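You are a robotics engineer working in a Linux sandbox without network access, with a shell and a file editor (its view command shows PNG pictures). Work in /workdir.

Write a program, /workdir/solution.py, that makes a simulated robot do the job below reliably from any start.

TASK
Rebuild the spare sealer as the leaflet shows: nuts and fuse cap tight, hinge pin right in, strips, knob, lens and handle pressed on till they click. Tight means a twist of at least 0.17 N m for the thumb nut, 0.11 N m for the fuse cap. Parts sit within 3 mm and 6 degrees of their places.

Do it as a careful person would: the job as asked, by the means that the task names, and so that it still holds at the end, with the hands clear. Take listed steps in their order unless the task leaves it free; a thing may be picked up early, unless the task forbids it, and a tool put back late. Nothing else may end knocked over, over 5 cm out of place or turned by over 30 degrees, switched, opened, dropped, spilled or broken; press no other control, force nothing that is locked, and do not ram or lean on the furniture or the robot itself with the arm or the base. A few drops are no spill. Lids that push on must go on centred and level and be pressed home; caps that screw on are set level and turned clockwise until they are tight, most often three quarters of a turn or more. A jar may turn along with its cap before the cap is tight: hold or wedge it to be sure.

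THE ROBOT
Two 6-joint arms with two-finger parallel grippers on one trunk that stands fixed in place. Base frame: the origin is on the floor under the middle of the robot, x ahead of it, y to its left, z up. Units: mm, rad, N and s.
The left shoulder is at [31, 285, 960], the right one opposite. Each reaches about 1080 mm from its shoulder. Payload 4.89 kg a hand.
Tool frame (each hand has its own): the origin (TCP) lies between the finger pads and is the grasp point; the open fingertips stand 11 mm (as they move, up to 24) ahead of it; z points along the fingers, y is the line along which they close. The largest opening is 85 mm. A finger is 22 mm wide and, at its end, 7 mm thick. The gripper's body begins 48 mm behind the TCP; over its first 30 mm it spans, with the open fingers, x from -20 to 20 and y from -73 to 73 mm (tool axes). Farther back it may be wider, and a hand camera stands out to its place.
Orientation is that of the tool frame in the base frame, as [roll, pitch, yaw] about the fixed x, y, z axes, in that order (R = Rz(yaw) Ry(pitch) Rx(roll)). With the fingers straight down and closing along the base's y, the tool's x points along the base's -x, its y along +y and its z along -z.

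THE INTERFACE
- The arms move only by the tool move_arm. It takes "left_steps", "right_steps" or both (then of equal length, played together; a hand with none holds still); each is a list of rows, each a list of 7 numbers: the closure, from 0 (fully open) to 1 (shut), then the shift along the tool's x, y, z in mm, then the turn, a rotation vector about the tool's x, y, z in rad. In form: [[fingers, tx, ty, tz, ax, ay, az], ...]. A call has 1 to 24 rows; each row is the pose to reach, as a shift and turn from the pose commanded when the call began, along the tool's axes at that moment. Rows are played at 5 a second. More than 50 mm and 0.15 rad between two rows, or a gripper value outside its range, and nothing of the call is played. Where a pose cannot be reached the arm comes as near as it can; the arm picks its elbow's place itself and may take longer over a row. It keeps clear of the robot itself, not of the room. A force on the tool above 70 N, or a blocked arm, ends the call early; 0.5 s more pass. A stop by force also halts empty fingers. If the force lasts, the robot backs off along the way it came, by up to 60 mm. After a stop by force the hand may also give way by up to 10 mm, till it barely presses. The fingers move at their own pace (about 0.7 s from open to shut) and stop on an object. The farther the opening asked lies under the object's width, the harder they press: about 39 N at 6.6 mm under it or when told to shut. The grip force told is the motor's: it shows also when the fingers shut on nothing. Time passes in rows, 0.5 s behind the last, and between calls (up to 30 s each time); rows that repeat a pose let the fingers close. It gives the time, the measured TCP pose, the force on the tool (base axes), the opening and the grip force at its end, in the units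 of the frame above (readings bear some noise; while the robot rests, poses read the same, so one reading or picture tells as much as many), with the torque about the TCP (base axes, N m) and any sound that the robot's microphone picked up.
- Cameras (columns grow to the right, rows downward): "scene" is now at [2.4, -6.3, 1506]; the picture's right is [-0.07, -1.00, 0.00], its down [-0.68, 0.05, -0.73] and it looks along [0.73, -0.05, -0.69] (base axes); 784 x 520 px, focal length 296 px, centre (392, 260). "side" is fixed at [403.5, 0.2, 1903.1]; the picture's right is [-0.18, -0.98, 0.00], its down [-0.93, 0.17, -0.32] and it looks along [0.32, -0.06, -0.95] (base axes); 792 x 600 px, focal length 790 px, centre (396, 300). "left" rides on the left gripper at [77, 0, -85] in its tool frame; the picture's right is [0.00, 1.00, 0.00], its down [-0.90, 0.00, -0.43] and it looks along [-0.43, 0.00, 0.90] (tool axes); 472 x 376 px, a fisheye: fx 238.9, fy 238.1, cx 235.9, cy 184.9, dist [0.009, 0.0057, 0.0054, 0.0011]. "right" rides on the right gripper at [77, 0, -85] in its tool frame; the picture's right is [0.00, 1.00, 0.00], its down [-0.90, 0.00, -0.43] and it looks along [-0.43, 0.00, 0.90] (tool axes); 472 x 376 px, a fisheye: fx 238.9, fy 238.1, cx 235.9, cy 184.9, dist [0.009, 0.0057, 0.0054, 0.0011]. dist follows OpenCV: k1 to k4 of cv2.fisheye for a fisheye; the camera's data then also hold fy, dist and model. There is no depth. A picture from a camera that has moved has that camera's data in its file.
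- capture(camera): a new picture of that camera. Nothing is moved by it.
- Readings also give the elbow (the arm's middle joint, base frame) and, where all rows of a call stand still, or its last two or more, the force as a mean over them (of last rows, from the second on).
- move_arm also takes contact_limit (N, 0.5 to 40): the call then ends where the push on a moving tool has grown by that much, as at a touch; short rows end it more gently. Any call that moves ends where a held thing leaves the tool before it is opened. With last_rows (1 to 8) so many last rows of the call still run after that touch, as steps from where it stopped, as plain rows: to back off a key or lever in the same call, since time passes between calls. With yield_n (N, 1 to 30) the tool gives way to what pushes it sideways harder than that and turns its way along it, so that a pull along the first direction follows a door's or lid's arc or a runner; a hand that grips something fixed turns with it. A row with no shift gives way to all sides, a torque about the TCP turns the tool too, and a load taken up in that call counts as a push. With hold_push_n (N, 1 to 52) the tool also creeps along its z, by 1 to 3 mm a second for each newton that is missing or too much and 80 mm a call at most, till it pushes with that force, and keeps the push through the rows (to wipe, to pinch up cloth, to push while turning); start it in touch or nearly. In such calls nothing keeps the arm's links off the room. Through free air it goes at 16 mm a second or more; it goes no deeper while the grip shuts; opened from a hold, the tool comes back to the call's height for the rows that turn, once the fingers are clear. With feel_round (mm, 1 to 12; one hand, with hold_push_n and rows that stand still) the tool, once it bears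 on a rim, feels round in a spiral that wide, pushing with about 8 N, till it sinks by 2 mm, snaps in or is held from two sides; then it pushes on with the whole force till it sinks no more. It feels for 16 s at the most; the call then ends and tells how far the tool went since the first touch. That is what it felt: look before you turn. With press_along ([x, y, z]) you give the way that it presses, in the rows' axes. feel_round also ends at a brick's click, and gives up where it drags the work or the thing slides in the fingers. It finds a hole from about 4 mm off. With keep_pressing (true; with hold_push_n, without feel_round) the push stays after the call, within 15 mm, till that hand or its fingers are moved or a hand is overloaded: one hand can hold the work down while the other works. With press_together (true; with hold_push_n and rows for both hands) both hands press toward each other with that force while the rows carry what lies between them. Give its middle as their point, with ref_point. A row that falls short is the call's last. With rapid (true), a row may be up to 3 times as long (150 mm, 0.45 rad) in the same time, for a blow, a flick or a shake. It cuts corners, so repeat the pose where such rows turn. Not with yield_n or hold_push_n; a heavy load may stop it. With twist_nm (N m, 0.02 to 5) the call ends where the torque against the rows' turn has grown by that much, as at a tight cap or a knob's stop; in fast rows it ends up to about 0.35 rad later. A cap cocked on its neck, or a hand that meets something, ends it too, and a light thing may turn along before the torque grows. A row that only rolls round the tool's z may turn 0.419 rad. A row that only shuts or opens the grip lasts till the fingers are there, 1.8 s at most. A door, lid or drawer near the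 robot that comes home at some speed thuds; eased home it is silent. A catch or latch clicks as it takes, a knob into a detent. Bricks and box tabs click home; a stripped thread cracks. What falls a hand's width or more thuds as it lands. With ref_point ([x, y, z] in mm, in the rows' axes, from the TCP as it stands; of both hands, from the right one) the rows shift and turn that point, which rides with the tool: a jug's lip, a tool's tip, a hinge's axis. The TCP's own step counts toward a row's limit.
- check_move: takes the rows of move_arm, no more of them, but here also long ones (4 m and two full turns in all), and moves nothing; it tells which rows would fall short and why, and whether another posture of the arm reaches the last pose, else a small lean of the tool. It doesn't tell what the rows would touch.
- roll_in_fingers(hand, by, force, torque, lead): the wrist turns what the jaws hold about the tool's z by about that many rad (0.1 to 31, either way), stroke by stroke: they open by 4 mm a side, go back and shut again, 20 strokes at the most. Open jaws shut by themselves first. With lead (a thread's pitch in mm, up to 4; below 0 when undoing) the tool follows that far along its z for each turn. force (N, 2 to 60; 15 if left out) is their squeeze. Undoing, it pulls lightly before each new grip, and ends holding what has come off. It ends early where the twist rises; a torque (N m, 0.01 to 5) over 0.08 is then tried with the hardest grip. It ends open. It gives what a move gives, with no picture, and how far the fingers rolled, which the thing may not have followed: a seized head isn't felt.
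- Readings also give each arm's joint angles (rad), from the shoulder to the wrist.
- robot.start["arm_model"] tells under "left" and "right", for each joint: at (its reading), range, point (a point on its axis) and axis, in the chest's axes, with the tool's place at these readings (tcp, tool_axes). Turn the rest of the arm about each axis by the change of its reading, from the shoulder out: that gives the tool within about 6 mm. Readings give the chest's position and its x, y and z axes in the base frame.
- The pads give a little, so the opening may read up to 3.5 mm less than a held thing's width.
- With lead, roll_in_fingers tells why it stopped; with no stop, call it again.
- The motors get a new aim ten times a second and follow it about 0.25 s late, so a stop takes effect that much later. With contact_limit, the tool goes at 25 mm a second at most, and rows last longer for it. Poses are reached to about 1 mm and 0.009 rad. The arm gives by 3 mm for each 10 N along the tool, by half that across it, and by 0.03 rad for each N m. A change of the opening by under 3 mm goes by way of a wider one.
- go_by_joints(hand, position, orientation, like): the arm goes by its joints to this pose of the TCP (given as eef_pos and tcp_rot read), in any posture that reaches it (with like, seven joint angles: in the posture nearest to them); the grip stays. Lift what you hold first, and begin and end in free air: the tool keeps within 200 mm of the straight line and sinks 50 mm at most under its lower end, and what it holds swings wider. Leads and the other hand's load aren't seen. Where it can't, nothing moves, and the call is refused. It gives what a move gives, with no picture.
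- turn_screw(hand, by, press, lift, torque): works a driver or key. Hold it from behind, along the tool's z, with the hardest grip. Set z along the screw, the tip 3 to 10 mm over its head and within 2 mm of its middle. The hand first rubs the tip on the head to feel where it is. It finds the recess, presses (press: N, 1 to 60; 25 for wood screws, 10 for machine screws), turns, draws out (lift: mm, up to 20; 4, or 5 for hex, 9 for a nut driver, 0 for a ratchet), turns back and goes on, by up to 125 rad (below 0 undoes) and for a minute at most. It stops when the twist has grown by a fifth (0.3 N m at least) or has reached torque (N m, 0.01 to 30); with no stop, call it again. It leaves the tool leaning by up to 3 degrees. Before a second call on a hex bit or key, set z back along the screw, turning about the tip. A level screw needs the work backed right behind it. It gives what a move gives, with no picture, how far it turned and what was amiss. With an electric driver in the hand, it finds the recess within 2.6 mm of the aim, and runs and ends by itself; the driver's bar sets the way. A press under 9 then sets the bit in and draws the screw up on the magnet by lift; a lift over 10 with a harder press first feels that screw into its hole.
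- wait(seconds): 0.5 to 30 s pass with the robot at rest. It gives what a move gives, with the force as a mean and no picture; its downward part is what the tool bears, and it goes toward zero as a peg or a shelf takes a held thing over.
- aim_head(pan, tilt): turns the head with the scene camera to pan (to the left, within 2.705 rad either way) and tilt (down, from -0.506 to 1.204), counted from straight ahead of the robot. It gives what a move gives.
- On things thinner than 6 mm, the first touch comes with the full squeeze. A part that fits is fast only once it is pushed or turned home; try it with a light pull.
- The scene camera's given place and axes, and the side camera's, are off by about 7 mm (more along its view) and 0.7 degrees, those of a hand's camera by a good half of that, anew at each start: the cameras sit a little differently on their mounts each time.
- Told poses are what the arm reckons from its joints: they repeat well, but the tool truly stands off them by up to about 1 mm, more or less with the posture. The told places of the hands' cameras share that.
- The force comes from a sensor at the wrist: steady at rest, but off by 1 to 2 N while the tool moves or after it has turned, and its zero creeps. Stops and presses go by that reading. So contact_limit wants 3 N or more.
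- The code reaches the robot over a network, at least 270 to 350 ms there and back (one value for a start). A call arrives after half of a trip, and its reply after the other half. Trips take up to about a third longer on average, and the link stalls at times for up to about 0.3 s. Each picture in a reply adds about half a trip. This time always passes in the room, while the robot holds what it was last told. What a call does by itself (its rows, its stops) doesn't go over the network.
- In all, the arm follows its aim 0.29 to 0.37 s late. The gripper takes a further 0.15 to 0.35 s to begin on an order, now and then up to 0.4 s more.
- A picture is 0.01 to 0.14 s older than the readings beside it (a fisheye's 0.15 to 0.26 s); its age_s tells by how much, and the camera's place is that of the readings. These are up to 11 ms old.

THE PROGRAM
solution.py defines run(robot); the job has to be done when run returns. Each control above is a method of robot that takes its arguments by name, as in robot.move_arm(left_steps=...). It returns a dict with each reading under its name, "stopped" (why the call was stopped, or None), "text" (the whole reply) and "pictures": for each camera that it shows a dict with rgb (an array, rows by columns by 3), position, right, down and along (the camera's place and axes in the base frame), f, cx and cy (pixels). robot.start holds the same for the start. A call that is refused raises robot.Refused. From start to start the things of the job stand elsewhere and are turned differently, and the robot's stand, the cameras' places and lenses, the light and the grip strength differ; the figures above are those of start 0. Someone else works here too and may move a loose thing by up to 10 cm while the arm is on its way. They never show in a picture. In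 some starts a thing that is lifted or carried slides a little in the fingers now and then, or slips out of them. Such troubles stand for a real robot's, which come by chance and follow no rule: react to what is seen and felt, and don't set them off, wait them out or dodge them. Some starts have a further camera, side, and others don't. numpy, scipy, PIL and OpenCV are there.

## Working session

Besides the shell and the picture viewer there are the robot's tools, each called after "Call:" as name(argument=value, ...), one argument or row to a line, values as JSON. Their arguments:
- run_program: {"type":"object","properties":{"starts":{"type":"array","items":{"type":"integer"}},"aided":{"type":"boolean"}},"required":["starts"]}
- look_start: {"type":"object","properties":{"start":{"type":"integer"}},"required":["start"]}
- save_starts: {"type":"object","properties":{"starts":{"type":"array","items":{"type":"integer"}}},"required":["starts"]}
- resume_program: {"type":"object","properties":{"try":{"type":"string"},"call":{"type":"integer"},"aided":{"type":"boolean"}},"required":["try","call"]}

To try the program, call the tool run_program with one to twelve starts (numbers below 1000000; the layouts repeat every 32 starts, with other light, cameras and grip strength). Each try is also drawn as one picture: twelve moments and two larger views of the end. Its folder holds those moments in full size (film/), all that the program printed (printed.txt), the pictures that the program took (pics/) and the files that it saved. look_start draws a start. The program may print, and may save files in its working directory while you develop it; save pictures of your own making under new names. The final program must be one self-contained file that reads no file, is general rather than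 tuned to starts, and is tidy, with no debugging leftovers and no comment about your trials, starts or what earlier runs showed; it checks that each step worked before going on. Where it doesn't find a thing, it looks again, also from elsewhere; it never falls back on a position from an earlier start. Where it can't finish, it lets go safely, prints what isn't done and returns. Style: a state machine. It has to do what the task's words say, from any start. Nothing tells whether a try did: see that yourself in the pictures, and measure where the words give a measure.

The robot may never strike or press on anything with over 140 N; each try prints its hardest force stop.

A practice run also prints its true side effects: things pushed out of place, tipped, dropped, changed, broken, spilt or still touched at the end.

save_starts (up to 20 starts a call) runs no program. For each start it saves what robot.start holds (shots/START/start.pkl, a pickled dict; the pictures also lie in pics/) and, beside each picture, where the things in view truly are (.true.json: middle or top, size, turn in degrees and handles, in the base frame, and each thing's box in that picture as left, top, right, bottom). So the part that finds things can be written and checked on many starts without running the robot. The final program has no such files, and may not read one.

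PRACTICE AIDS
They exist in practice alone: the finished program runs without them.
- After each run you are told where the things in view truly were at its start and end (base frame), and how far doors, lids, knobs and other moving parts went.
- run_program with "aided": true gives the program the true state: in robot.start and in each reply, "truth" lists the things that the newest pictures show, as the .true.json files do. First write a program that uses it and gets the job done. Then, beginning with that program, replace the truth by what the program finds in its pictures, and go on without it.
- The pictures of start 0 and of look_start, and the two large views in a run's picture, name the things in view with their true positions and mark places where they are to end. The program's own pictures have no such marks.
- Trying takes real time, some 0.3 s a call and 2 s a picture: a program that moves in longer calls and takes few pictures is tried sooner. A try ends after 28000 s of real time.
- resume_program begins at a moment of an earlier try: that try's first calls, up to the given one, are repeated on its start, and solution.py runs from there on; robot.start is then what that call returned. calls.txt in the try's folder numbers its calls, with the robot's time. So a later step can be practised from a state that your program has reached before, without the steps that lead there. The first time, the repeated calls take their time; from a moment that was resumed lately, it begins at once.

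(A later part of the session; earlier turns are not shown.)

```bash
cd /workdir; cat dev/p2_model.py
```

```text
# --------------------------------------------------------------------------
# The bench. Its frame has the origin on the table under the middle of the
# sealer, x towards the leaflet, y to the left and z up.
# --------------------------------------------------------------------------
BENCH_HEIGHT = 740.0                       # a first guess; it is measured by touch
BENCH_X, BENCH_Y = (-270, 300), (-600, 580)
DECK = 50.0
LINE = 30.0                                # x of the sealing line
STUDS = (135.0, -105.0)
HINGE = np.array([LINE, -160.0, DECK + 40])


def on_deck(height):
    return DECK, DECK + height


def ring(outer, bore, span, colour, at=(0, 0, 0)):
    return [rod(outer, span, colour, at), rod(bore, (span[1], span[1]), None, at)]


def sealer_fittings():
    solids = ring(23.7, 16.6, on_deck(11.5), 'black', (LINE, 176, 0))
    solids += ring(19.6, 10.2, on_deck(23.6), 'black', (-38, 0, 0))
    solids += [rod(9.6, on_deck(8), 'white', (-38, -65, 0))]
    solids += [rod(5.3, on_deck(35.7), 'brass', (LINE, y, 0)) for y in STUDS]
    solids += [rod(4.3, on_deck(8.4), 'white', (x, y, 0)) for x in (9, 51) for y in (75, -45)]
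    solids += [box((14, 46), (-175.5, -144.5), on_deck(22), 'blue')]
    for s in (1, -1):
        solids += [box((19, 41), (15 + s * 101, 15 + s * 104.3), on_deck(5), 'black'),
                   box((-35 + s * 16.6, -35 + s * 19.4), (74.6, 125.4), on_deck(8), 'black'),
                   box((-54.4, -15.6), (100 + s * 22.6, 100 + s * 25.4), on_deck(8), 'black'),
                   box((LINE + s * 15.8, LINE + s * 21.8), (-181, -139.7), on_deck(55.5), 'blue'),
                   box((14, 46), (-160 + s * 15.5, -160 + s * 18.4), on_deck(35.5 - s * 7.5), 'blue')]
        solids += [rod(8.7, (s * x, s * x), None, HINGE, X) for x in (15.8, 21.8)]
        solids += [box((LINE + t * 7.6, LINE + t * 11), (15 + s * 89, 15 + s * 104.3), on_deck(5), 'black')
                   for t in (1, -1)]
    return solids


def racks():
    solids = [box((-233.3, -113.3), 380, (0, 6), 'wood'),
              box((-232.3, -194.3), (145, 165), (6, 36), 'wood'),
              box((-232.3, -194.3), (-180, -160), (6, 16), 'wood'),
              box((-202.5, -174.5), (-281, -231), (0, 14), 'wood'),
              box((-202.5, -174.5), (-318, -281), (0, 4), 'wood')]
    solids += [box((-168, -113.3), (y - 5, y + 5), (6, 18), 'wood') for y in (65, -65)]
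    for x in (-194.3, -162.3):
        solids += [box((x - 3, x + 3), (-340, -318), (0, 12), 'wood')]
        solids += [box((x - 3, x + 3), (y - 3, y + 3), (0, 19), 'wood') for y in (-337, -321)]
    return solids


BODY = box((-62, 65.3), (-188.5, 193.4), (0, DECK - 0.8), 'blue')
FEET = [box(160, (y - 12, y + 12), (0, 4), 'white') for y in (150, -150)]
SEALER = Shape(BODY, *sealer_fittings())
FIXTURES = Shape(*SEALER.solids, *FEET, *racks())
LANDMARKS = Shape(*SEALER.solids, racks()[0])
RIBS = [flat(x, 0, 18, np.pi / 2) for x in (-140, -148, -132)]
TALL = Shape(BODY, box((8, 52), (-181, -140), on_deck(55), 'blue'))
LEAFLET = Shape(*Shape(box((0, 4), 420, (0, 302), 'white')).moved(pose(R=turn(Y * 24.5 * DEG))))
LEAFLET_STAND = Shape(*LEAFLET.solids, *LEAFLET.moved(flat(254, 0, 0, np.pi)), box((0, 254), 420, (0, 3), 'white'))


# --------------------------------------------------------------------------
# The parts. A part's frame has its origin under its middle; it goes into its
# place along its own -z.
# --------------------------------------------------------------------------
ROUND = 36
ON_SIDE, ON_END, OVERTURNED = X * np.pi / 2, Y * np.pi / 2, X * np.pi


@dataclass(frozen=True, eq=False)
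class Grip:
    """Two opposite faces for the pads. In its own frame they are a width apart in y, and span x and z."""
    width: float
    along: tuple
    up: tuple
    place: tuple = (0, 0, 0)
    turned: tuple = (0, 0, 0)
    pitch: float = 180                     # the fingers may slant this many degrees along the faces


@dataclass(frozen=True, eq=False)
class Kind:
    name: str
    shape: Shape
    turns: int                             # like positions in one turn about its z
    grips: tuple                           # it is fitted with the first; the others serve to shift it
    rests: tuple = ()                      # the ways it may lie, other than upright
    bores: tuple = ()                      # x and diameter of the blind holes in its underside

    @cached_property
    def likenesses(self):
        """The turns after which it looks the same."""
        return np.array([flat(0, 0, 0, 2 * np.pi * k / self.turns) for k in range(self.turns)])

    @cached_property
    def is_long(self):
        return bool(self.shape.radius > 40)

    @cached_property
    def ends(self):
        axis = Z if self.turns == ROUND else X
        return self.shape.middle + np.outer((-0.5, 0.5), axis * np.ptp(self.shape.edges[0] @ axis))


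def disc(name, solids, diameter, height, reversible=False, foot=0, bores=()):
    face = (-0.45 * diameter, 0.45 * diameter)
    grips = Grip(diameter, (0, 0), (foot, height)), Grip(height, face, face, Z * height / 2, ON_SIDE, 0)
    return Kind(name, Shape(*solids), ROUND, grips, (ON_END,) if reversible else (ON_END, OVERTURNED), bores)


def holes(diameter, z, places=((0, 0),)):
    return [rod(diameter, (z, z), None, (x, y, 0)) for x, y in places]


BAR = Kind('insulating bar', Shape(box(200, 14, (0, 14), 'brown')), 2, (Grip(14, (-100, 100), (0, 14), pitch=60),))
BUSH = disc('ceramic bush', ring(18, 6, (0, 14), 'white') + holes(6, 0), 18, 14, True)
ELEMENT = Kind('heating element',
               Shape(box(222, 5, (0, 1), 'white'), *ring(18, 6.4, (0, 6), 'orange', (120, 0, 0)),
                     *ring(18, 6.4, (0, 6), 'orange', (-120, 0, 0))),
               2, (Grip(5, (-90, 90), (0, 1), pitch=60),
                   *(Grip(18, (0, 0), (1, 6), X * 120, Z * a * DEG, 15) for a in (0, 45, 90, 135))),
               (OVERTURNED,))
NUT = disc('thumb nut', [*ring(24.7, 5.6, (4, 13), 'brass'), rod(13, (0, 4), 'brass')], 25, 13, foot=4)
COVER = Kind('glass cloth cover',
             Shape(box(170, 60, (0, 1), 'white'), box(170, 22, (1, 17), 'wood'),
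                   *holes(5.9, 1, product((60, -60), (21, -21)))),
             2, (Grip(22, (-85, 85), (1, 17), pitch=60),))
STRIP = Kind('clamp strip',
             Shape(box(159, 14, (0, 7), 'black'), box(60, 5, (7, 27), 'black'),
                   *holes(5.3, 7, ((60, 0), (-60, 0)))),
             2, (Grip(5, (-30, 30), (7.5, 27), pitch=60), Grip(7.5, (-80, 80), (-7, 7), Z * 3.75, ON_SIDE, 45)),
             (X * 103 * DEG,))
BUFFER = disc('rubber buffer', [rod(16, (3.5, 38.5), 'rubber'), rod(13.2, (0, 42), 'rubber')], 16, 42, True)
FUSE = disc('cartridge fuse', [rod(10, (9.2, 28.8), 'white'), rod(10, (0, 9.2), 'metal'), rod(10, (28.8, 38), 'metal')],
            10, 38, True)
TIMER = Kind('timer module',
             Shape(box(32, 44, (0, 25.4), 'white'), box((-21, -16), 27.6, (14, 24.6), 'red'),
                   rod(4.7, (25.4, 35), 'white')),
             1, (Grip(44, (-16, 16), (0, 26)), Grip(37, (-13, 13), (14, 24.6), X * -2.5, Z * np.pi / 2)),
             (ON_SIDE, -ON_SIDE, ON_END, -Y * 110 * DEG, -ON_END))
LENS = disc('lamp lens', [rod(18, (0, 13), 'red')], 18, 12, bores=((0, 10),))
CAP = disc('fuse cap', [rod(27, (0, 26.2), 'grey'), rod(24.6, (26.2, 28), 'grey')], 28, 27, bores=((0, 20),))
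KNOB = disc('timer knob', [rod(22.4, (0, 15.5), 'black'), rod(19.8, (15.5, 17.5), 'black'),
                           rod(12.2, (17.5, 18), 'white')], 23, 17)
ARM = Kind('spare sealer arm',
           Shape(box((-183.5, 153.5), 30, (24, 42), 'blue'), box((153.5, 183.5), 30, (4, 42), 'blue'),
                 box((-86, 73), 12, (0, 24), 'wood'),
                 *[rod(5.7, (42, 52), 'white', (x, 0, 0)) for x in (-163, -113)],
                 *[rod(8.4, (y, y), None, (168.5, 0, 22), Y) for y in (15, -15)]),
           1, (Grip(30, (-45, 65), (24, 42), pitch=60),
               *(Grip(18, (-45, 65), (6, 15), Z * 33, s * ON_SIDE, 30) for s in (1, -1))),
           (ON_SIDE, -ON_SIDE))
PIN = Kind('hinge pin',
           Shape(rod(6, (0, 3), 'metal'), rod(7.6, (3, 48), 'metal'), rod(16, (48, 58.5), 'metal'),
                 rod(14.5, (58.5, 61), 'metal')),
           ROUND, (Grip(16, (0, 0), (48, 61)), Grip(8, (0, 0), (15, 45))), (Y * 85 * DEG, OVERTURNED))
HANDLE = Kind('handle', Shape(box(82.6, 38.7, (0, 21), 'black')),
              2, (Grip(40, (-41, 41), (0, 21), pitch=60), Grip(21, (-41, 41), (-19, 19), Z * 10.5, ON_SIDE, 45),
                  Grip(40, (-41, 41), (0, 21), Z * 21, OVERTURNED, 45)),
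              (ON_SIDE, OVERTURNED), ((25, 8), (-25, 8)))


def stances(kind, rests, count=None):
    """A part's poses on level ground when it lies in one of these ways, turned all round."""
    found = []
    for rest in rests:
        T = pose(R=turn(rest))
        T[2, 3] = -apply(T, kind.shape.edges[0])[:, 2].min()
        sweep = 2 * np.pi / (kind.turns if abs(T[2, 2]) > 0.99 else 1)
        n = int(sweep * (count / (2 * np.pi) if count else kind.shape.radius / 12 + 2.5)) + 1
        found += [flat(0, 0, 0, yaw) @ T for yaw in np.linspace(0, sweep, n, endpoint=False)]
    return found


def usual_rest(kind):
    return kind.rests[0] if kind is PIN else np.zeros(3)


# --------------------------------------------------------------------------
# The leaflet's steps
# --------------------------------------------------------------------------
TOLERANCE = 2.6                            # mm by which a part may be found off its place


class Fix(Enum):
    REST = auto()
    CLICK = auto()
    SCREW = auto()
    PUSH = auto()


@dataclass(frozen=True, eq=False)
class Step:
    kind: Kind
    seat: np.ndarray                       # the part's pose when it is in place
    entry: float                           # it meets its counterpart this far from there
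    fix: Fix = Fix.REST
    base: Kind = None                      # the part that it goes on, if that is not the sealer itself
    short: float = 0.0                     # the fingers may have to let go this far from its place
    torque: float = 0.0
    pitch: float = 0.0
    thread: float = 0.0                    # the length that is screwed in
    loosens: Kind = None                   # a part that may work loose meanwhile and is seen to once more

    def offset(self, T):
        """How far the worse end of a part at T is from its place: across the way in, and along it."""
        ends = self.kind.ends
        offsets = carried(inverse(self.seat) @ T @ self.kind.likenesses, ends) - ends
        least = offsets[norm(offsets).max(1).argmin()]
        return norm(least[:, :2]).max(), np.abs(least[:, 2]).max()

    def started(self, T):
        """Whether a part at T is some way into its place."""
        across, along = self.offset(T)
        return across < 3.5 + self.kind.shape.radius / 100 and along < self.entry - 1

    def reached(self, T):
        """Whether a part seen at T is in its place."""
        across, along = self.offset(T)
        return across < TOLERANCE + self.kind.shape.radius / 100 and along < TOLERANCE


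def on_line(y, height, x=LINE):
    return flat(x, y, DECK + height, -np.pi / 2)


STEPS = (Step(BAR, on_line(15, 0), 5),
         *(Step(BUSH, on_line(y, 0), 35.5) for y in STUDS),
         Step(ELEMENT, on_line(15, 14), 21.5, short=6),
         *(Step(NUT, on_line(y, 20), 15.5, Fix.SCREW, torque=0.17, pitch=1.0, thread=6.1) for y in STUDS),
         Step(COVER, on_line(15, 0), 15),
         *(Step(STRIP, on_line(15, 1, x), 7.4, Fix.CLICK) for x in (51, 9)),
         Step(BUFFER, on_line(176, 0), 11.5),
         Step(FUSE, flat(-38, 0, DECK), 23.6),
         Step(TIMER, flat(-35, 100, DECK), 8),
         Step(LENS, flat(-38, -65, DECK), 8, Fix.CLICK),
         Step(CAP, flat(-38, 0, DECK + 14), 24, Fix.SCREW, torque=0.11, pitch=1.5, thread=4.8),
         Step(KNOB, flat(-35, 100, DECK + 26), 9, Fix.CLICK, TIMER),
         Step(ARM, on_line(8.5, 18), 33.5),
         Step(PIN, pose(HINGE + X * 26.2, turn(-Y * np.pi / 2)), 48, Fix.PUSH, short=8),
         Step(HANDLE, on_line(146, 60), 10, Fix.CLICK, ARM, loosens=PIN))


# --------------------------------------------------------------------------
# The gripper, in the tool frame
# --------------------------------------------------------------------------
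OPENING = 85.0
PAD = (22.0, 38.0)
DOWN = np.diag([-1.0, 1.0, -1.0])
CAMERA = pose((76.8, 0, -84.35), np.array([[0, -0.902735, -0.430197], [1, 0, 0], [0, -0.430197, 0.902735]]))


def finger_angle(gap):
    return np.arcsin((gap / 2 - 4.9) / 57.15)


def tip_ahead(gap):
    """How far the fingertips stand ahead of the TCP."""
    return 24 - 57.15 * (1 - np.cos(finger_angle(gap)))


def gripper(gap):
    g, t = gap / 2, tip_ahead(gap)
    crank = 0.6 - finger_angle(gap)
    elbow = (30.6 + 31.7 * np.cos(crank), -88 + 31.7 * np.sin(crank))
    finger = Shape(box(PAD[0], (g, g + 7.5), (t - PAD[1], t), 'black'),
                   box(PAD[0], (g + 7, g + 14.5), (t - 42, t - 6), 'black'),
                   link((g + 8, t - 46), (g + 26, t - 51), 15, 28),
                   link((g + 26, t - 52), elbow, 13, 24),
                   link((g + 8, t - 47), (13, -82), 13, 39),
                   link((30.6, -88), elbow, 15, 30))
    return Shape(*finger.solids, *finger.moved(flat(0, 0, 0, np.pi)),
                 box(26, 44, (-82, -48), 'black'), box(60, 84, (-110, -76), 'black'),
                 rod(84, (-200, -98), 'black'), rod(110, (-300, -190), 'black'),
                 box((60, 102), 46, (-120, -79), 'black'), box((30, 80), 36, (-130, -105), 'black'),
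                 box((-57, -29), 38, (-127, -78), 'black'))
```

```bash
cd /workdir; cat dev/p6_bench.py; cat dev/p3_vision.py
```

```text
# --------------------------------------------------------------------------
# What lies where
# --------------------------------------------------------------------------
SEARCH_ORDER = (COVER, HANDLE, TIMER, BAR, ELEMENT, STRIP, ARM, LENS, NUT, BUFFER, BUSH, CAP, KNOB, PIN, FUSE)
RAISED = {BAR: (12,), ELEMENT: (8, 18), ARM: (10,), PIN: (10,)}    # heights of the racks for long parts
LEAST_SUPPORT = {ARM: 0.36, CAP: 0.38, NUT: 0.4, BAR: 0.4, BUFFER: 0.42, PIN: 0.44, FUSE: 0.47, TIMER: 0.5,
                 COVER: 0.5, KNOB: 0.5, LENS: 0.5, ELEMENT: 0.5, HANDLE: 0.55, STRIP: 0.55, BUSH: 0.55}


def laid_out(kind):
    """The stances in which a part is set out."""
    return [shifted(T, Z * z) for T in stances(kind, [usual_rest(kind)]) for z in (0, *RAISED.get(kind, ()))]


def levelled(kind, T):
    """A long part's pose, rolled so that the faces for the pads stand upright."""
    if kind not in RAISED:
        return T
    axis = T[:3, 2 if kind is PIN else 0]
    return about(apply(T, kind.shape.middle), -axis * np.arctan(T[2, 1] / np.cross(axis, T[:3, 1])[2])) @ T


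def settled(kind, T, heights):
    """A level pose lowered onto the ground, a long part leaning as it would; and whether that ground is uneven."""
    points, centre = skin(kind.shape, 5), apply(T, kind.shape.middle)
    uneven = np.ptp(heights[cells(apply(T, points))]) > 20
    poses, costs = T[None], np.zeros(1)
    if uneven and kind.is_long:
        tilts = np.array(list(product(range(-45, 46, 15 if kind in (COVER, HANDLE) else 45), range(-36, 37, 2)))) * DEG
        tilts = tilts[(tilts[:, 0] == 0) | (kind in (COVER, HANDLE))]
        poses = np.array([about(centre, b * np.cross(Z, T[:3, 0])) @ about(centre, a * T[:3, 0]) @ T for a, b in tilts])
        costs = 10 * norm(tilts)
    p = carried(poses, points)
    rise = (heights[cells(p)] / 10 - p[..., 2]).max(1)
    best = (rise + costs).argmin()
    return shifted(poses[best], Z * rise[best]), uneven


def right_side_up(kind, T, views):
    """Of a pose and the same turned over, the one whose underside the views bear out: its bores show dark."""
    circle = np.array([turn(Z * a * DEG) @ X for a in range(0, 360, 30)])

    def evidence(T):
        total = 0.1 * T[2, 2]
        for view, (x, diameter) in product(views, kind.bores):
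            centre = apply(T, X * x)
            if unit(centre - view.C[:3, 3]) @ T[:3, 2] > 0.3 and view.shows(centre[None])[0]:
                inner, outer = (sample(view.rgb, view.project(apply(T, X * x + circle * radius))[None]).mean()
                                for radius in (diameter / 5, diameter / 2 + 2))
                total += np.clip(0.8 - inner / max(outer, 1), -0.2, 0.3)
        return total

    return max((T, T @ about(kind.shape.middle, OVERTURNED)), key=evidence) if kind.bores else T


@dataclass(eq=False)
class Part:
    kind: Kind
    T: np.ndarray = None                   # None while its place is not known
    fitted: bool = False

    @property
    def centre(self):
        return apply(self.T, self.kind.shape.middle)

    @property
    def solids(self):
        return [s for s in self.kind.shape.moved(self.T) if s.colour]


class Bench:
    def __init__(self, leaflet):
        self.leaflet = leaflet
        self.parts = [Part(step.kind) for step in STEPS]
        self.clutter = np.full((len(MAP_X), len(MAP_Y)), 650, np.int16)
        self.shunned = []                  # tool poses that have failed in the present step

    def fixed(self):
        return [*FIXTURES.solids, *LEAFLET_STAND.moved(self.leaflet)]

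    def loose(self, without=None):
        return [s for part in self.parts if part is not without and part.T is not None for s in part.solids]

    def heights(self, without=None):
        return np.maximum(relief(self.fixed() + self.loose(without)), self.clutter)

    def terrain(self, without=None):
        return Terrain(self.heights(without), self.shunned)

    def airspace(self, without=None):
        """The terrain for passing over; it leaves room for small parts wherever they may have got to."""
        return Terrain(np.maximum(self.heights(without), 330))

    def screens(self, place, radius, without=None):
        """The things that may hide what lies within a radius of a place."""
        solids = [s for s in self.fixed() + self.loose(without) if s.colour and s is not BODY]
        return Shape(BODY, *(s for s in solids if Shape(s).distance(place)[0] < radius + 50))

    def fit_leaflet(self, views):
        L = self.leaflet
        found = match(LEAFLET, L, views, (20, 20, 0, 0, 0.02, 0.1), (14, *COARSE), TALL, L[:3, 3], L[:3, :3], 700)
        if found.support > 0.3:
            self.leaflet = found.T

    def fit(self, part, T, views, leans):
        """Fit a part that lies near T to the views that show it best."""
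        shape = part.kind.shape
        centre, probes = apply(T, shape.middle), apply(T, shape.edges[0][::5])
        screens = self.screens(centre, shape.radius, part)
        views = sorted(views, key=lambda v: norm(v.C[:3, 3] - centre) - 500 * v.shows(probes, screens).mean())[:5]
        sigma = (5, 5, 8 * leans, 0.05 * leans, 0.1 * leans, 0.1)
        return match(shape, T, views, sigma, COARSE, screens, axes=turn(Z * yaw_of(T)))

    def ranked(self, part, trials, views):
        """The fits from trial poses that run into nothing else, the best first. A trial tells whether it may lean."""
        fits = sorted(((self.fit(part, T, views, leans), leans) for T, leans in trials), key=lambda f: -f[0].support)
        fits = [self.fit(part, m.T, views, leans) for m, leans in fits[:2]] + [m for m, _ in fits]
        solid, core = Shape(*SEALER.solids, *self.loose(part)), skin(part.kind.shape, 6)
        fits = [m for m in fits if m.seen > 0.8 and solid.distance(apply(m.T, core)).min() > -3
                and solid.distance(apply(m.T, part.kind.shape.centre[0]))[0] > -1.5]
        return sorted(fits, key=lambda m: -m.support)

    def confirm(self, part, views):
        """A part's pose from views of where it lay, or None if they show that it is gone."""
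        shape = part.kind.shape
        found = match(shape, part.T, views, (2, 2, 0, 0, 0, 0.03), COARSE, self.screens(part.centre, shape.radius, part))
        if found.seen < 0.25:
            return part.T
        return found.T if found.support > 0.6 * LEAST_SUPPORT[part.kind] else None

    def seek(self, part, atlas):
        """The pose of a part that lies the way it was set out, or None."""
        shape = part.kind.shape
        taken = widened(relief(self.loose(part) + FEET + LEAFLET_STAND.moved(self.leaflet)), 3).ravel()
        allowed = taken[cells(lattice(atlas.xs, atlas.ys, 0))] == 0
        trials = atlas.propose(shape, laid_out(part.kind), 4 if part.kind.is_long else 10, allowed)
        if part.kind in (ARM, TIMER, PIN):
            trials += [about(apply(T, shape.middle), Z * np.pi) @ T for T in trials[:3]]
        fits = self.ranked(part, [(T, part.kind in RAISED) for T in trials], atlas.views)
        return levelled(part.kind, fits[0].T) if fits and fits[0].support > LEAST_SUPPORT[part.kind] else None

    def hunt(self, part, atlas, allowed=True):
        """Fits for a part that may lie any way up and on anything, the best first."""
        kind, shape = part.kind, part.kind.shape
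        spots = cells(lattice(atlas.xs, atlas.ys, 0))
        alike = [s for s in self.fixed() + self.loose(part) if s.colour in shape.colours and norm(s.half) < 190]
        allowed = allowed & (widened(relief(alike + LEAFLET_STAND.moved(self.leaflet)), 1).ravel()[spots] == 0)
        allowed &= cv2.erode(self.clutter, np.ones((5, 5))).ravel()[spots] == 0
        heights = cv2.erode(relief(self.fixed() + self.loose(part)), np.ones((5, 5))).ravel()
        high = heights[spots] > 300
        trials = []
        for rest in (np.zeros(3), *kind.rests):
            for z, level in ((0, ~high), (DECK, high), *[(DECK / 2, True)] * kind.is_long):
                ways = [shifted(T, Z * z) for T in stances(kind, [rest])]
                trials += atlas.propose(shape, ways, 3, allowed & level) if np.any(allowed & level) else []
        trials += [about(apply(T, shape.middle), Z * np.pi) @ T for T in trials if kind.turns == 1 or abs(T[2, 2]) < 0.7]
        return self.ranked(part, [settled(kind, T, heights) for T in trials], atlas.views)

    def review(self, atlas):
        """Look for the loose parts that these views show to be gone from their places."""
        for part in self.parts:
            if part.T is not None and not part.fitted:
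                views = [view for view in atlas.views if norm((view.C[:3, 3] - part.centre)[:2]) < 180]
                if self.confirm(part, views) is None:
                    found = self.seek(part, atlas)
                    part.T = part.T if found is None else found

    def atlas(self, views, x_span=BENCH_X, y_span=BENCH_Y):
        stand = Shape(*(Solid(s.T, s.half + 2.5, False, s.colour) for s in LEAFLET_STAND.moved(self.leaflet)))
        for view in views:
            view.blank(stand, view.C)
        return Atlas(views, x_span, y_span, 2, TALL)

    def survey(self, views):
        """Find all parts that are not yet fitted, and whatever else lies on the table."""
        atlas = self.atlas(views)
        todo = sorted((p for p in self.parts if not p.fitted), key=lambda p: SEARCH_ORDER.index(p.kind))
        for part in todo:
            part.T = None
        for part in todo:
            part.T = self.seek(part, atlas)
        covered = np.ones(self.clutter.shape, np.uint8)
        table = cv2.resize(atlas.layer('table', 0), None, fx=2, fy=2)
        i, j = BENCH_X[0] - MAP_X[0], BENCH_Y[0] - MAP_Y[0]
        covered[i:i + table.shape[0], j:j + table.shape[1]] = table < 0.25
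        covered[:i] = 0
        covered[widened(relief(self.fixed() + self.loose()), 9) > 0] = 0
        self.clutter = cv2.morphologyEx(covered, cv2.MORPH_OPEN, np.ones((9, 9))) * np.int16(550)
        self.clutter[i:, np.abs(MAP_Y) > 640] = 1100
        self.clutter[np.ix_(MAP_X > 90, np.abs(MAP_Y) > 660)] = 2900
# --------------------------------------------------------------------------
# Pictures
# --------------------------------------------------------------------------
# Hues as multiples of the table's colour, which takes out light and colour cast.
HUES = (('table', (1.00, 1.00, 1.00)), ('blue', (0.86, 1.03, 1.11)), ('neutral', (1.13, 0.99, 0.88)),
        ('neutral', (1.19, 0.99, 0.82)), ('wood', (1.39, 0.97, 0.64)), ('brown', (1.48, 0.86, 0.66)),
        ('brass', (1.50, 1.09, 0.41)), ('brass', (1.25, 1.20, 0.55)), ('orange', (1.69, 0.89, 0.42)),
        ('red', (1.90, 0.58, 0.52)))
SHADES = {'black': (-1.0, 0.9), 'grey': (0.3, 1.9), 'white': (0.42, 9.0)}


def ramp(value, low, high):
    return np.clip((value - low) / (high - low), 0, 1)


def sample(image, uv):
    """An image's values at a two-dimensional array of pixel places."""
    return cv2.remap(image, uv.astype(np.float32), None, cv2.INTER_LINEAR).astype(np.float32)


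@lru_cache(maxsize=4)
def pixel_rays(lens, rows, columns):
    """The ray of every second pixel, in the camera's frame."""
    fx, fy, cx, cy, dist = lens
    u, v = np.meshgrid(np.arange(0, columns, 2), np.arange(0, rows, 2))
    q = np.stack([(u - cx) / fx, (v - cy) / fy], axis=-1)
    angle = np.arctan(norm(q))
    for _ in range(8 if dist else 0):
        angle = norm(q) / np.polyval(dist, angle ** 2)
    return np.dstack([unit(q) * np.sin(angle)[..., None], np.cos(angle)]).astype(np.float32)


def camera_pose(picture):
    axes = np.c_[picture['right'], picture['down'], picture['along']]
    return pose(picture['position'], turn(turn_vector(axes @ DOWN)) @ DOWN)


class View:
    """A picture with its camera's pose C in the bench frame."""

    def __init__(self, picture, C, in_front=None, tint=None):
        dist = (*picture['dist'][::-1], 1.0) if 'dist' in picture else ()
        self.lens = (picture['f'], picture.get('fy', picture['f']), picture['cx'], picture['cy'], dist)
        self.told, self.C = camera_pose(picture), C
        self.tool = None                   # the pose of the hand that bears the camera
        self.rgb = cv2.GaussianBlur(np.asarray(picture['rgb'], np.uint8), (0, 0), 0.6)
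        self.rays = pixel_rays(self.lens, *self.rgb.shape[:2])
        self.clear = np.full(self.rgb.shape[:2], 255, np.uint8)
        self.keep(self.rays[..., 2] > np.cos(1.03))
        if in_front:
            self.blank(in_front, np.eye(4))
        clear = self.clear[::2, ::2] > 127
        self.table = self.table_colour(self.rays[clear][::7], self.rgb[::2, ::2][clear][::7], tint)
        self.tint = np.log(self.table[2] / self.table[0])
        self.likeness = self.classify()

    def keep(self, pixels):
        mask = cv2.resize(pixels * np.uint8(255), self.rgb.shape[1::-1])
        self.clear = np.minimum(self.clear, cv2.erode(mask, np.ones((3, 3)), borderValue=0))

    def blank(self, shape, C):
        """Disregard the pixels that a shape covers; C is the camera's pose in the shape's frame."""
        hits = shape.cast(C[:3, 3], self.rays.reshape(-1, 3) @ C[:3, :3].T, 0.4).min(0)
        self.keep(np.isinf(hits).reshape(self.rays.shape[:2]))

    def table_colour(self, rays, pixels, tint):
        """The commonest bluish colour where the bare table should be; tint is how blue it was before."""
        rays = rays @ self.C[:3, :3].T
        x, y, _ = (self.C[:3, 3] + rays * (self.C[2, 3] / np.maximum(-rays[:, 2:], 1e-6))).T
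        bare = (np.abs(x) < -BENCH_X[0]) & (np.abs(y) < BENCH_Y[1])
        bare &= np.isinf(Shape(BODY).cast(self.C[:3, 3], rays, 5)[0])
        pixels = pixels[bare if bare.sum() > 150 else slice(None)] + 1.0
        blueness = np.log(pixels[:, 2] / pixels[:, 0])
        trials = np.percentile(blueness, np.arange(40, 96, 2), method='nearest')
        if tint is not None:
            trials = blueness[[np.abs(blueness - tint).argmin()]]
        alike = np.abs(blueness - trials[:, None]) < 0.06
        return np.median(pixels[alike[alike.sum(1).argmax()]], axis=0).astype(np.float32)

    def classify(self):
        """For each colour of the models, an image of how well the pixels fit it (0 to 255)."""
        codes, index = np.unique((self.rgb.reshape(-1, 3) // 3) @ [1 << 16, 1 << 8, 1], return_inverse=True)
        rgb = (np.c_[codes >> 16, codes >> 8 & 255, codes & 255] * 3 + 1).astype(np.float32)
        c, trust = rgb / self.table, np.where(rgb < 248, 1, 0.05).astype(np.float32)
        level = c.mean(1)
        misses = []
        for _, hue in HUES:
            hue = np.float32(hue)
            shade = (c * trust) @ hue / (trust @ hue ** 2)
            miss = shade[:, None] * hue - c
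            misses.append(norm(np.where(rgb < 248, miss, np.minimum(miss, 0.25 * miss))) / (0.06 * level + 0.02))
        misses = np.square(misses)
        odds = np.exp((misses.min(0) - misses) / 2)
        dark = ramp(level, 0.42, 0.3)
        fits = {}
        for (name, _), share in zip(HUES, odds / odds.sum(0)):
            fits[name] = fits.get(name, 0) + share
        neutral = np.maximum(fits.pop('neutral'), dark * ramp(c[:, 0] / level, 1.45, 1.25))
        for name, (low, high) in SHADES.items():
            fits[name] = neutral * ramp(level, low - 0.08, low + 0.08) * ramp(level, high + 0.1, high - 0.1)
        fits['brown'] = np.maximum(fits['brown'], 0.9 * ramp(level, 0.52, 0.42) * ramp(c[:, 0] / c[:, 2], 1.25, 1.45))
        glare = ramp(c[:, 1], 1.1, 1.2) * ramp(c[:, 0] / c[:, 1:].max(1), 1.02, 1.08)
        fits['white'] = np.maximum(fits['white'], glare * ramp(c[:, 2], 0.75, 0.95))
        fits['brass'] = np.maximum(fits['brass'], 0.55 * glare)
        burnt = ramp(rgb[:, 0], 240, 250) * (fits['orange'] + fits['wood'] + fits['brass'])
        fits['rubber'] = np.clip(np.maximum(fits['orange'], 0.8 * np.maximum(burnt, fits['brown'])), 0, 1)
        fits['metal'] = np.maximum(fits['white'], 0.7 * fits['grey'])
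        for name in ('table', 'blue'):
            fits[name] = fits[name] * (1 - dark) * (1 - glare)
        return {name: (fit * 255).astype(np.uint8)[index].reshape(self.rgb.shape[:2]) for name, fit in fits.items()}

    def project(self, points, C=None):
        fx, fy, cx, cy, dist = self.lens
        q = apply(inverse(self.C if C is None else C).astype(points.dtype), points)
        r = np.maximum(norm(q[..., :2]), 1e-6)
        angle = np.minimum(np.arctan2(r, q[..., 2]), 1.5)
        scale = (angle * np.polyval(dist, angle ** 2) if dist else np.tan(angle)) / r
        return np.stack([q[..., 0] * scale * fx + cx, q[..., 1] * scale * fy + cy], axis=-1)

    def shows(self, points, screens=None):
        """Which of these points are in the picture and not hidden."""
        shown = sample(self.clear, self.project(points)[None])[0] > 127
        if screens is not None and shown.any():
            rays = points[shown] - self.C[:3, 3]
            shown[shown] = screens.cast(self.C[:3, 3], rays).min(0) > 1 - 4 / norm(rays)
        return shown


# --------------------------------------------------------------------------
# Fitting shapes to the edges in pictures
# --------------------------------------------------------------------------
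COARSE = (9, 6, 4, 3, 2, 2)                # how far edges are sought in each round, in pixels
FINE = (4, 3, 2, 2)
FARTHEST = 450


class Trace:
    """The edges of a shape as found in one view; C is the camera's pose in the shape's frame."""

    def __init__(self, shape, view, C, reach, screens, farthest):
        self.view = view
        eye = C[:3, 3]
        points, ways = shape.outline(eye)
        shown = view.shows(apply(view.C @ inverse(C), points), screens) & (norm(points - eye) < farthest)
        self.share = shown.mean() if shown.sum() > 5 else 0.0
        if not self.share:
            return
        self.points = points = points[shown]
        side = unit(np.cross(ways[shown], points - eye))
        inner, outer = (shape.paint(eye, points + s * side - eye)[0] for s in (-0.4, 0.4))
        swap = (inner == '') | (np.isin(inner, ('blue', 'metal')) & (outer != ''))
        side[swap] *= -1
        self.border = inner != outer
        colours = np.where(swap, outer, inner)

        uv = view.project(points, C)
        along = unit(view.project(points + 0.2 * ways[shown], C) - uv)
        normal = along[:, ::-1] * [1, -1]
        self.normal = normal * np.sign(np.sum(normal * (view.project(points + 0.2 * side, C) - uv), 1))[:, None]
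        steps = np.arange(-reach - 2.5, reach + 2.6, 0.5)
        lines = uv[:, None] + steps[:, None] * self.normal[:, None]
        own = np.zeros(lines.shape[:2])
        for colour in set(colours) - {''}:
            own[colours == colour] = sample(view.likeness[colour], lines[colours == colour]) / 255
        own = (own[:, :-2] + own[:, 1:-1] + own[:, 2:]) / 3
        inside, outside = own[:, :-8], own[:, 8:]

        tone = np.sqrt(sum(sample(view.rgb, lines + k * along[:, None]) for k in (-1, 0, 1)) / (3 * view.table))
        change = tone[:, 2:] - tone[:, :-2]
        slope = norm(3 * change - 2 * change.mean(2, keepdims=True))[:, 3:-3]
        before, here, after = slope[:, :-2], slope[:, 1:-1], slope[:, 2:]
        steps = steps[5:-5]
        agrees = np.where(self.border[:, None], 0.15 + inside * (1 - outside), 0.4 * (reach <= 3))
        worth = ((here >= after) & (here > before)) * ramp(here, 0.012, 0.06) * agrees
        j = (worth * np.sqrt(here) * np.exp(-np.square(steps / reach))).argmax(1)
        i = np.arange(len(j))
        bend = np.minimum(before - 2 * here + after, -1e-9)[i, j]
        offset = steps[j] + np.clip(0.25 * (before - after)[i, j] / bend, -0.5, 0.5)
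        self.found, self.weight = uv + offset[:, None] * self.normal, worth[i, j]

        near = np.abs(steps) <= 0.5
        sharp = ramp(np.abs(offset), 1.8, 0.9) * ramp(here[i, j], 0.015, 0.04)
        support = inside[:, near].max(1) * (0.15 + 0.85 * sharp) * (1 - 0.7 * outside[:, near].min(1))
        self.support = support[self.border]

    def misses(self, C):
        return np.sum((self.view.project(self.points, C) - self.found) * self.normal, 1)


def adjust(shape, views, cameras, sigma, reaches, screens=None, farthest=FARTHEST):
    """Find the unknowns x, of spread sigma, for which cameras(x) see the shape where its edges are.

    Gives x, how well the pictures support the outline (0 to 1) and how many full views of it they hold.
    """
    sigma = np.asarray(sigma, float)
    x = np.zeros(len(sigma))
    support = seen = 0.0
    for reach in reaches:
        traces = [Trace(shape, v, C, reach, screens, farthest) for v, C in zip(views, cameras(x * sigma))]
        used = [t for t in traces if t.share]
        if not used:
            return x * sigma, 0.0, 0.0

        def misses(at):
            return np.concatenate([t.misses(C) for t, C in zip(traces, cameras(at * sigma)) if t.share])

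        miss = misses(x)
        slopes = [(misses(x + 0.01 * e) - miss) / 0.01 if s else 0 * miss for e, s in zip(np.eye(len(x)), sigma)]
        swell = 0.4 * np.concatenate([t.border for t in used])       # blur swells or shrinks all outlines alike
        J = np.column_stack(slopes + [swell])
        weight = np.concatenate([t.weight for t in used])
        step = np.zeros(J.shape[1])
        for scale in (1.0, 0.6, 0.4, 0.3, 0.3, 0.3):
            w = weight / (1 + np.square((miss + J @ step) / (scale * reach)))
            step = -np.linalg.solve(J.T @ (J * w[:, None]) + np.eye(len(step)), J.T @ (w * miss) + np.r_[x, 0])
        x = x + step[:-1]
        supports = np.concatenate([t.support for t in used])
        support, seen = supports.sum() / max(len(supports), 8), sum(t.share for t in used)
    return x * sigma, support, seen


@dataclass
class Match:
    T: np.ndarray
    support: float
    seen: float


def nudged(T, centre, x, axes=np.eye(3)):
    """A pose shifted by x[:3] and turned about a point by x[3:], both along the given axes."""
    return shifted(about(centre, axes @ x[3:]) @ T, axes @ x[:3])


def match(shape, T, views, sigma, reaches, screens=None, centre=None, axes=np.eye(3), farthest=FARTHEST):
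    """Fit the pose of a shape that is near T."""
    centre = apply(T, shape.middle) if centre is None else centre

    def cameras(x):
        back = inverse(nudged(T, centre, x, axes))
        return [back @ view.C for view in views]

    x, support, seen = adjust(shape, views, cameras, sigma, reaches, screens, farthest)
    return Match(nudged(T, centre, x, axes), support, seen)


# --------------------------------------------------------------------------
# Searching
# --------------------------------------------------------------------------
class Atlas:
    """Maps from above, one for each colour and height, merged from several views."""

    def __init__(self, views, x_span, y_span, cell, screens=None, farthest=FARTHEST):
        self.views, self.cell, self.screens, self.farthest = views, cell, screens, farthest
        self.xs, self.ys = np.arange(*x_span, cell), np.arange(*y_span, cell)
        self.levels = {}

    def level(self, z):
        if z not in self.levels:
            grid = lattice(self.xs, self.ys, z)
            total = np.full(grid.shape[:2], 1e-9, np.float32)
            sums = {colour: np.zeros_like(total) for colour in self.views[0].likeness}
            for view in self.views:
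                eye = view.C[:3, 3].astype(np.float32)
                spread = np.sqrt(max(self.farthest ** 2 - (eye[2] - z) ** 2, 0))
                window = tuple(slice(*np.searchsorted(axis, [e - spread, e + spread]))
                               for axis, e in zip((self.xs, self.ys), eye))
                rays = grid[window] - eye
                if not rays.size:
                    continue
                uv = view.project(grid[window])
                weight = sample(view.clear, uv) * (norm(rays) < self.farthest) * np.square(rays[..., 2] / norm(rays))
                if self.screens is not None:
                    weight *= eye[0] + rays[..., 0] * eye[2] / (eye[2] - z) > BENCH_X[0]
                    weight[weight > 0] *= self.screens.cast(eye, rays[weight > 0], 1.0).min(0) > 1
                total[window] += weight
                for colour, image in view.likeness.items():
                    sums[colour][window] += weight * sample(image, uv)
            self.levels[z] = {colour: (s / total).astype(np.uint8) for colour, s in sums.items()}
        return self.levels[z]

    def layer(self, colour, z):
        return self.level(8 * int(z // 8) + 4)[colour].astype(np.float32) / 255

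    def score(self, shape):
        """How well a shape that stands over the origin would fit at each cell."""
        n = int(shape.radius / self.cell) + 4
        span = np.arange(-n, n + 1) * self.cell
        colours, depth = shape.paint(lattice(span, span, 500).reshape(-1, 3), -Z)
        colours, height = colours.reshape(2 * n + 1, -1), 500 - depth.reshape(2 * n + 1, -1)
        covered = (colours != '').astype(np.uint8)
        patches = [(c, colours == c) for c in set(shape.colours) - {''} if np.sum(colours == c) > 0.07 * covered.sum()]
        total = 0
        for colour, patch in patches:
            rim = cv2.dilate(patch.astype(np.uint8), np.ones((7, 7))) > cv2.dilate(covered, np.ones((3, 3)))
            kernel = patch / patch.sum() - 0.8 * rim / max(rim.sum(), 1)
            top = np.median(height[patch]) - 1
            layer = self.layer(colour, min(top, shape.centre[shape.colours == colour, 2].max()))
            fit = cv2.filter2D(layer ** 2, -1, kernel, borderType=cv2.BORDER_CONSTANT)
            total = total + np.sqrt(patch.sum()) * np.log(np.maximum(fit, 0) + 0.02)
        return np.exp(total / sum(np.sqrt(patch.sum()) for _, patch in patches))

    def propose(self, shape, stances, count, allowed=True):
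        """The likeliest poses of a shape; each is one of the stances, with its middle over an allowed cell."""
        peaks = []
        for T in stances:
            T = shifted(T, -apply(T, shape.middle) * (1, 1, 0))
            score = self.score(Shape(*shape.moved(T))) * allowed
            for _ in range(3 * count):
                i, j = np.unravel_index(score.argmax(), score.shape)
                peaks.append((score[i, j], shifted(T, (self.xs[i], self.ys[j], 0))))
                score[max(i - 8, 0):i + 9, max(j - 8, 0):j + 9] = -1
        peaks.sort(key=lambda peak: -peak[0])
        chosen = []
        for score, T in peaks:
            gaps = np.array([norm(apply(T - other, shape.middle)[:2]) for other in chosen])
            crowded = np.sum(gaps < 12 + shape.radius / 3) > 1 or np.sum(gaps < 70) > 2
            if score > max(0.06, 0.25 * peaks[0][0]) and not crowded and len(chosen) < count:
                chosen.append(T)
        return chosen
```

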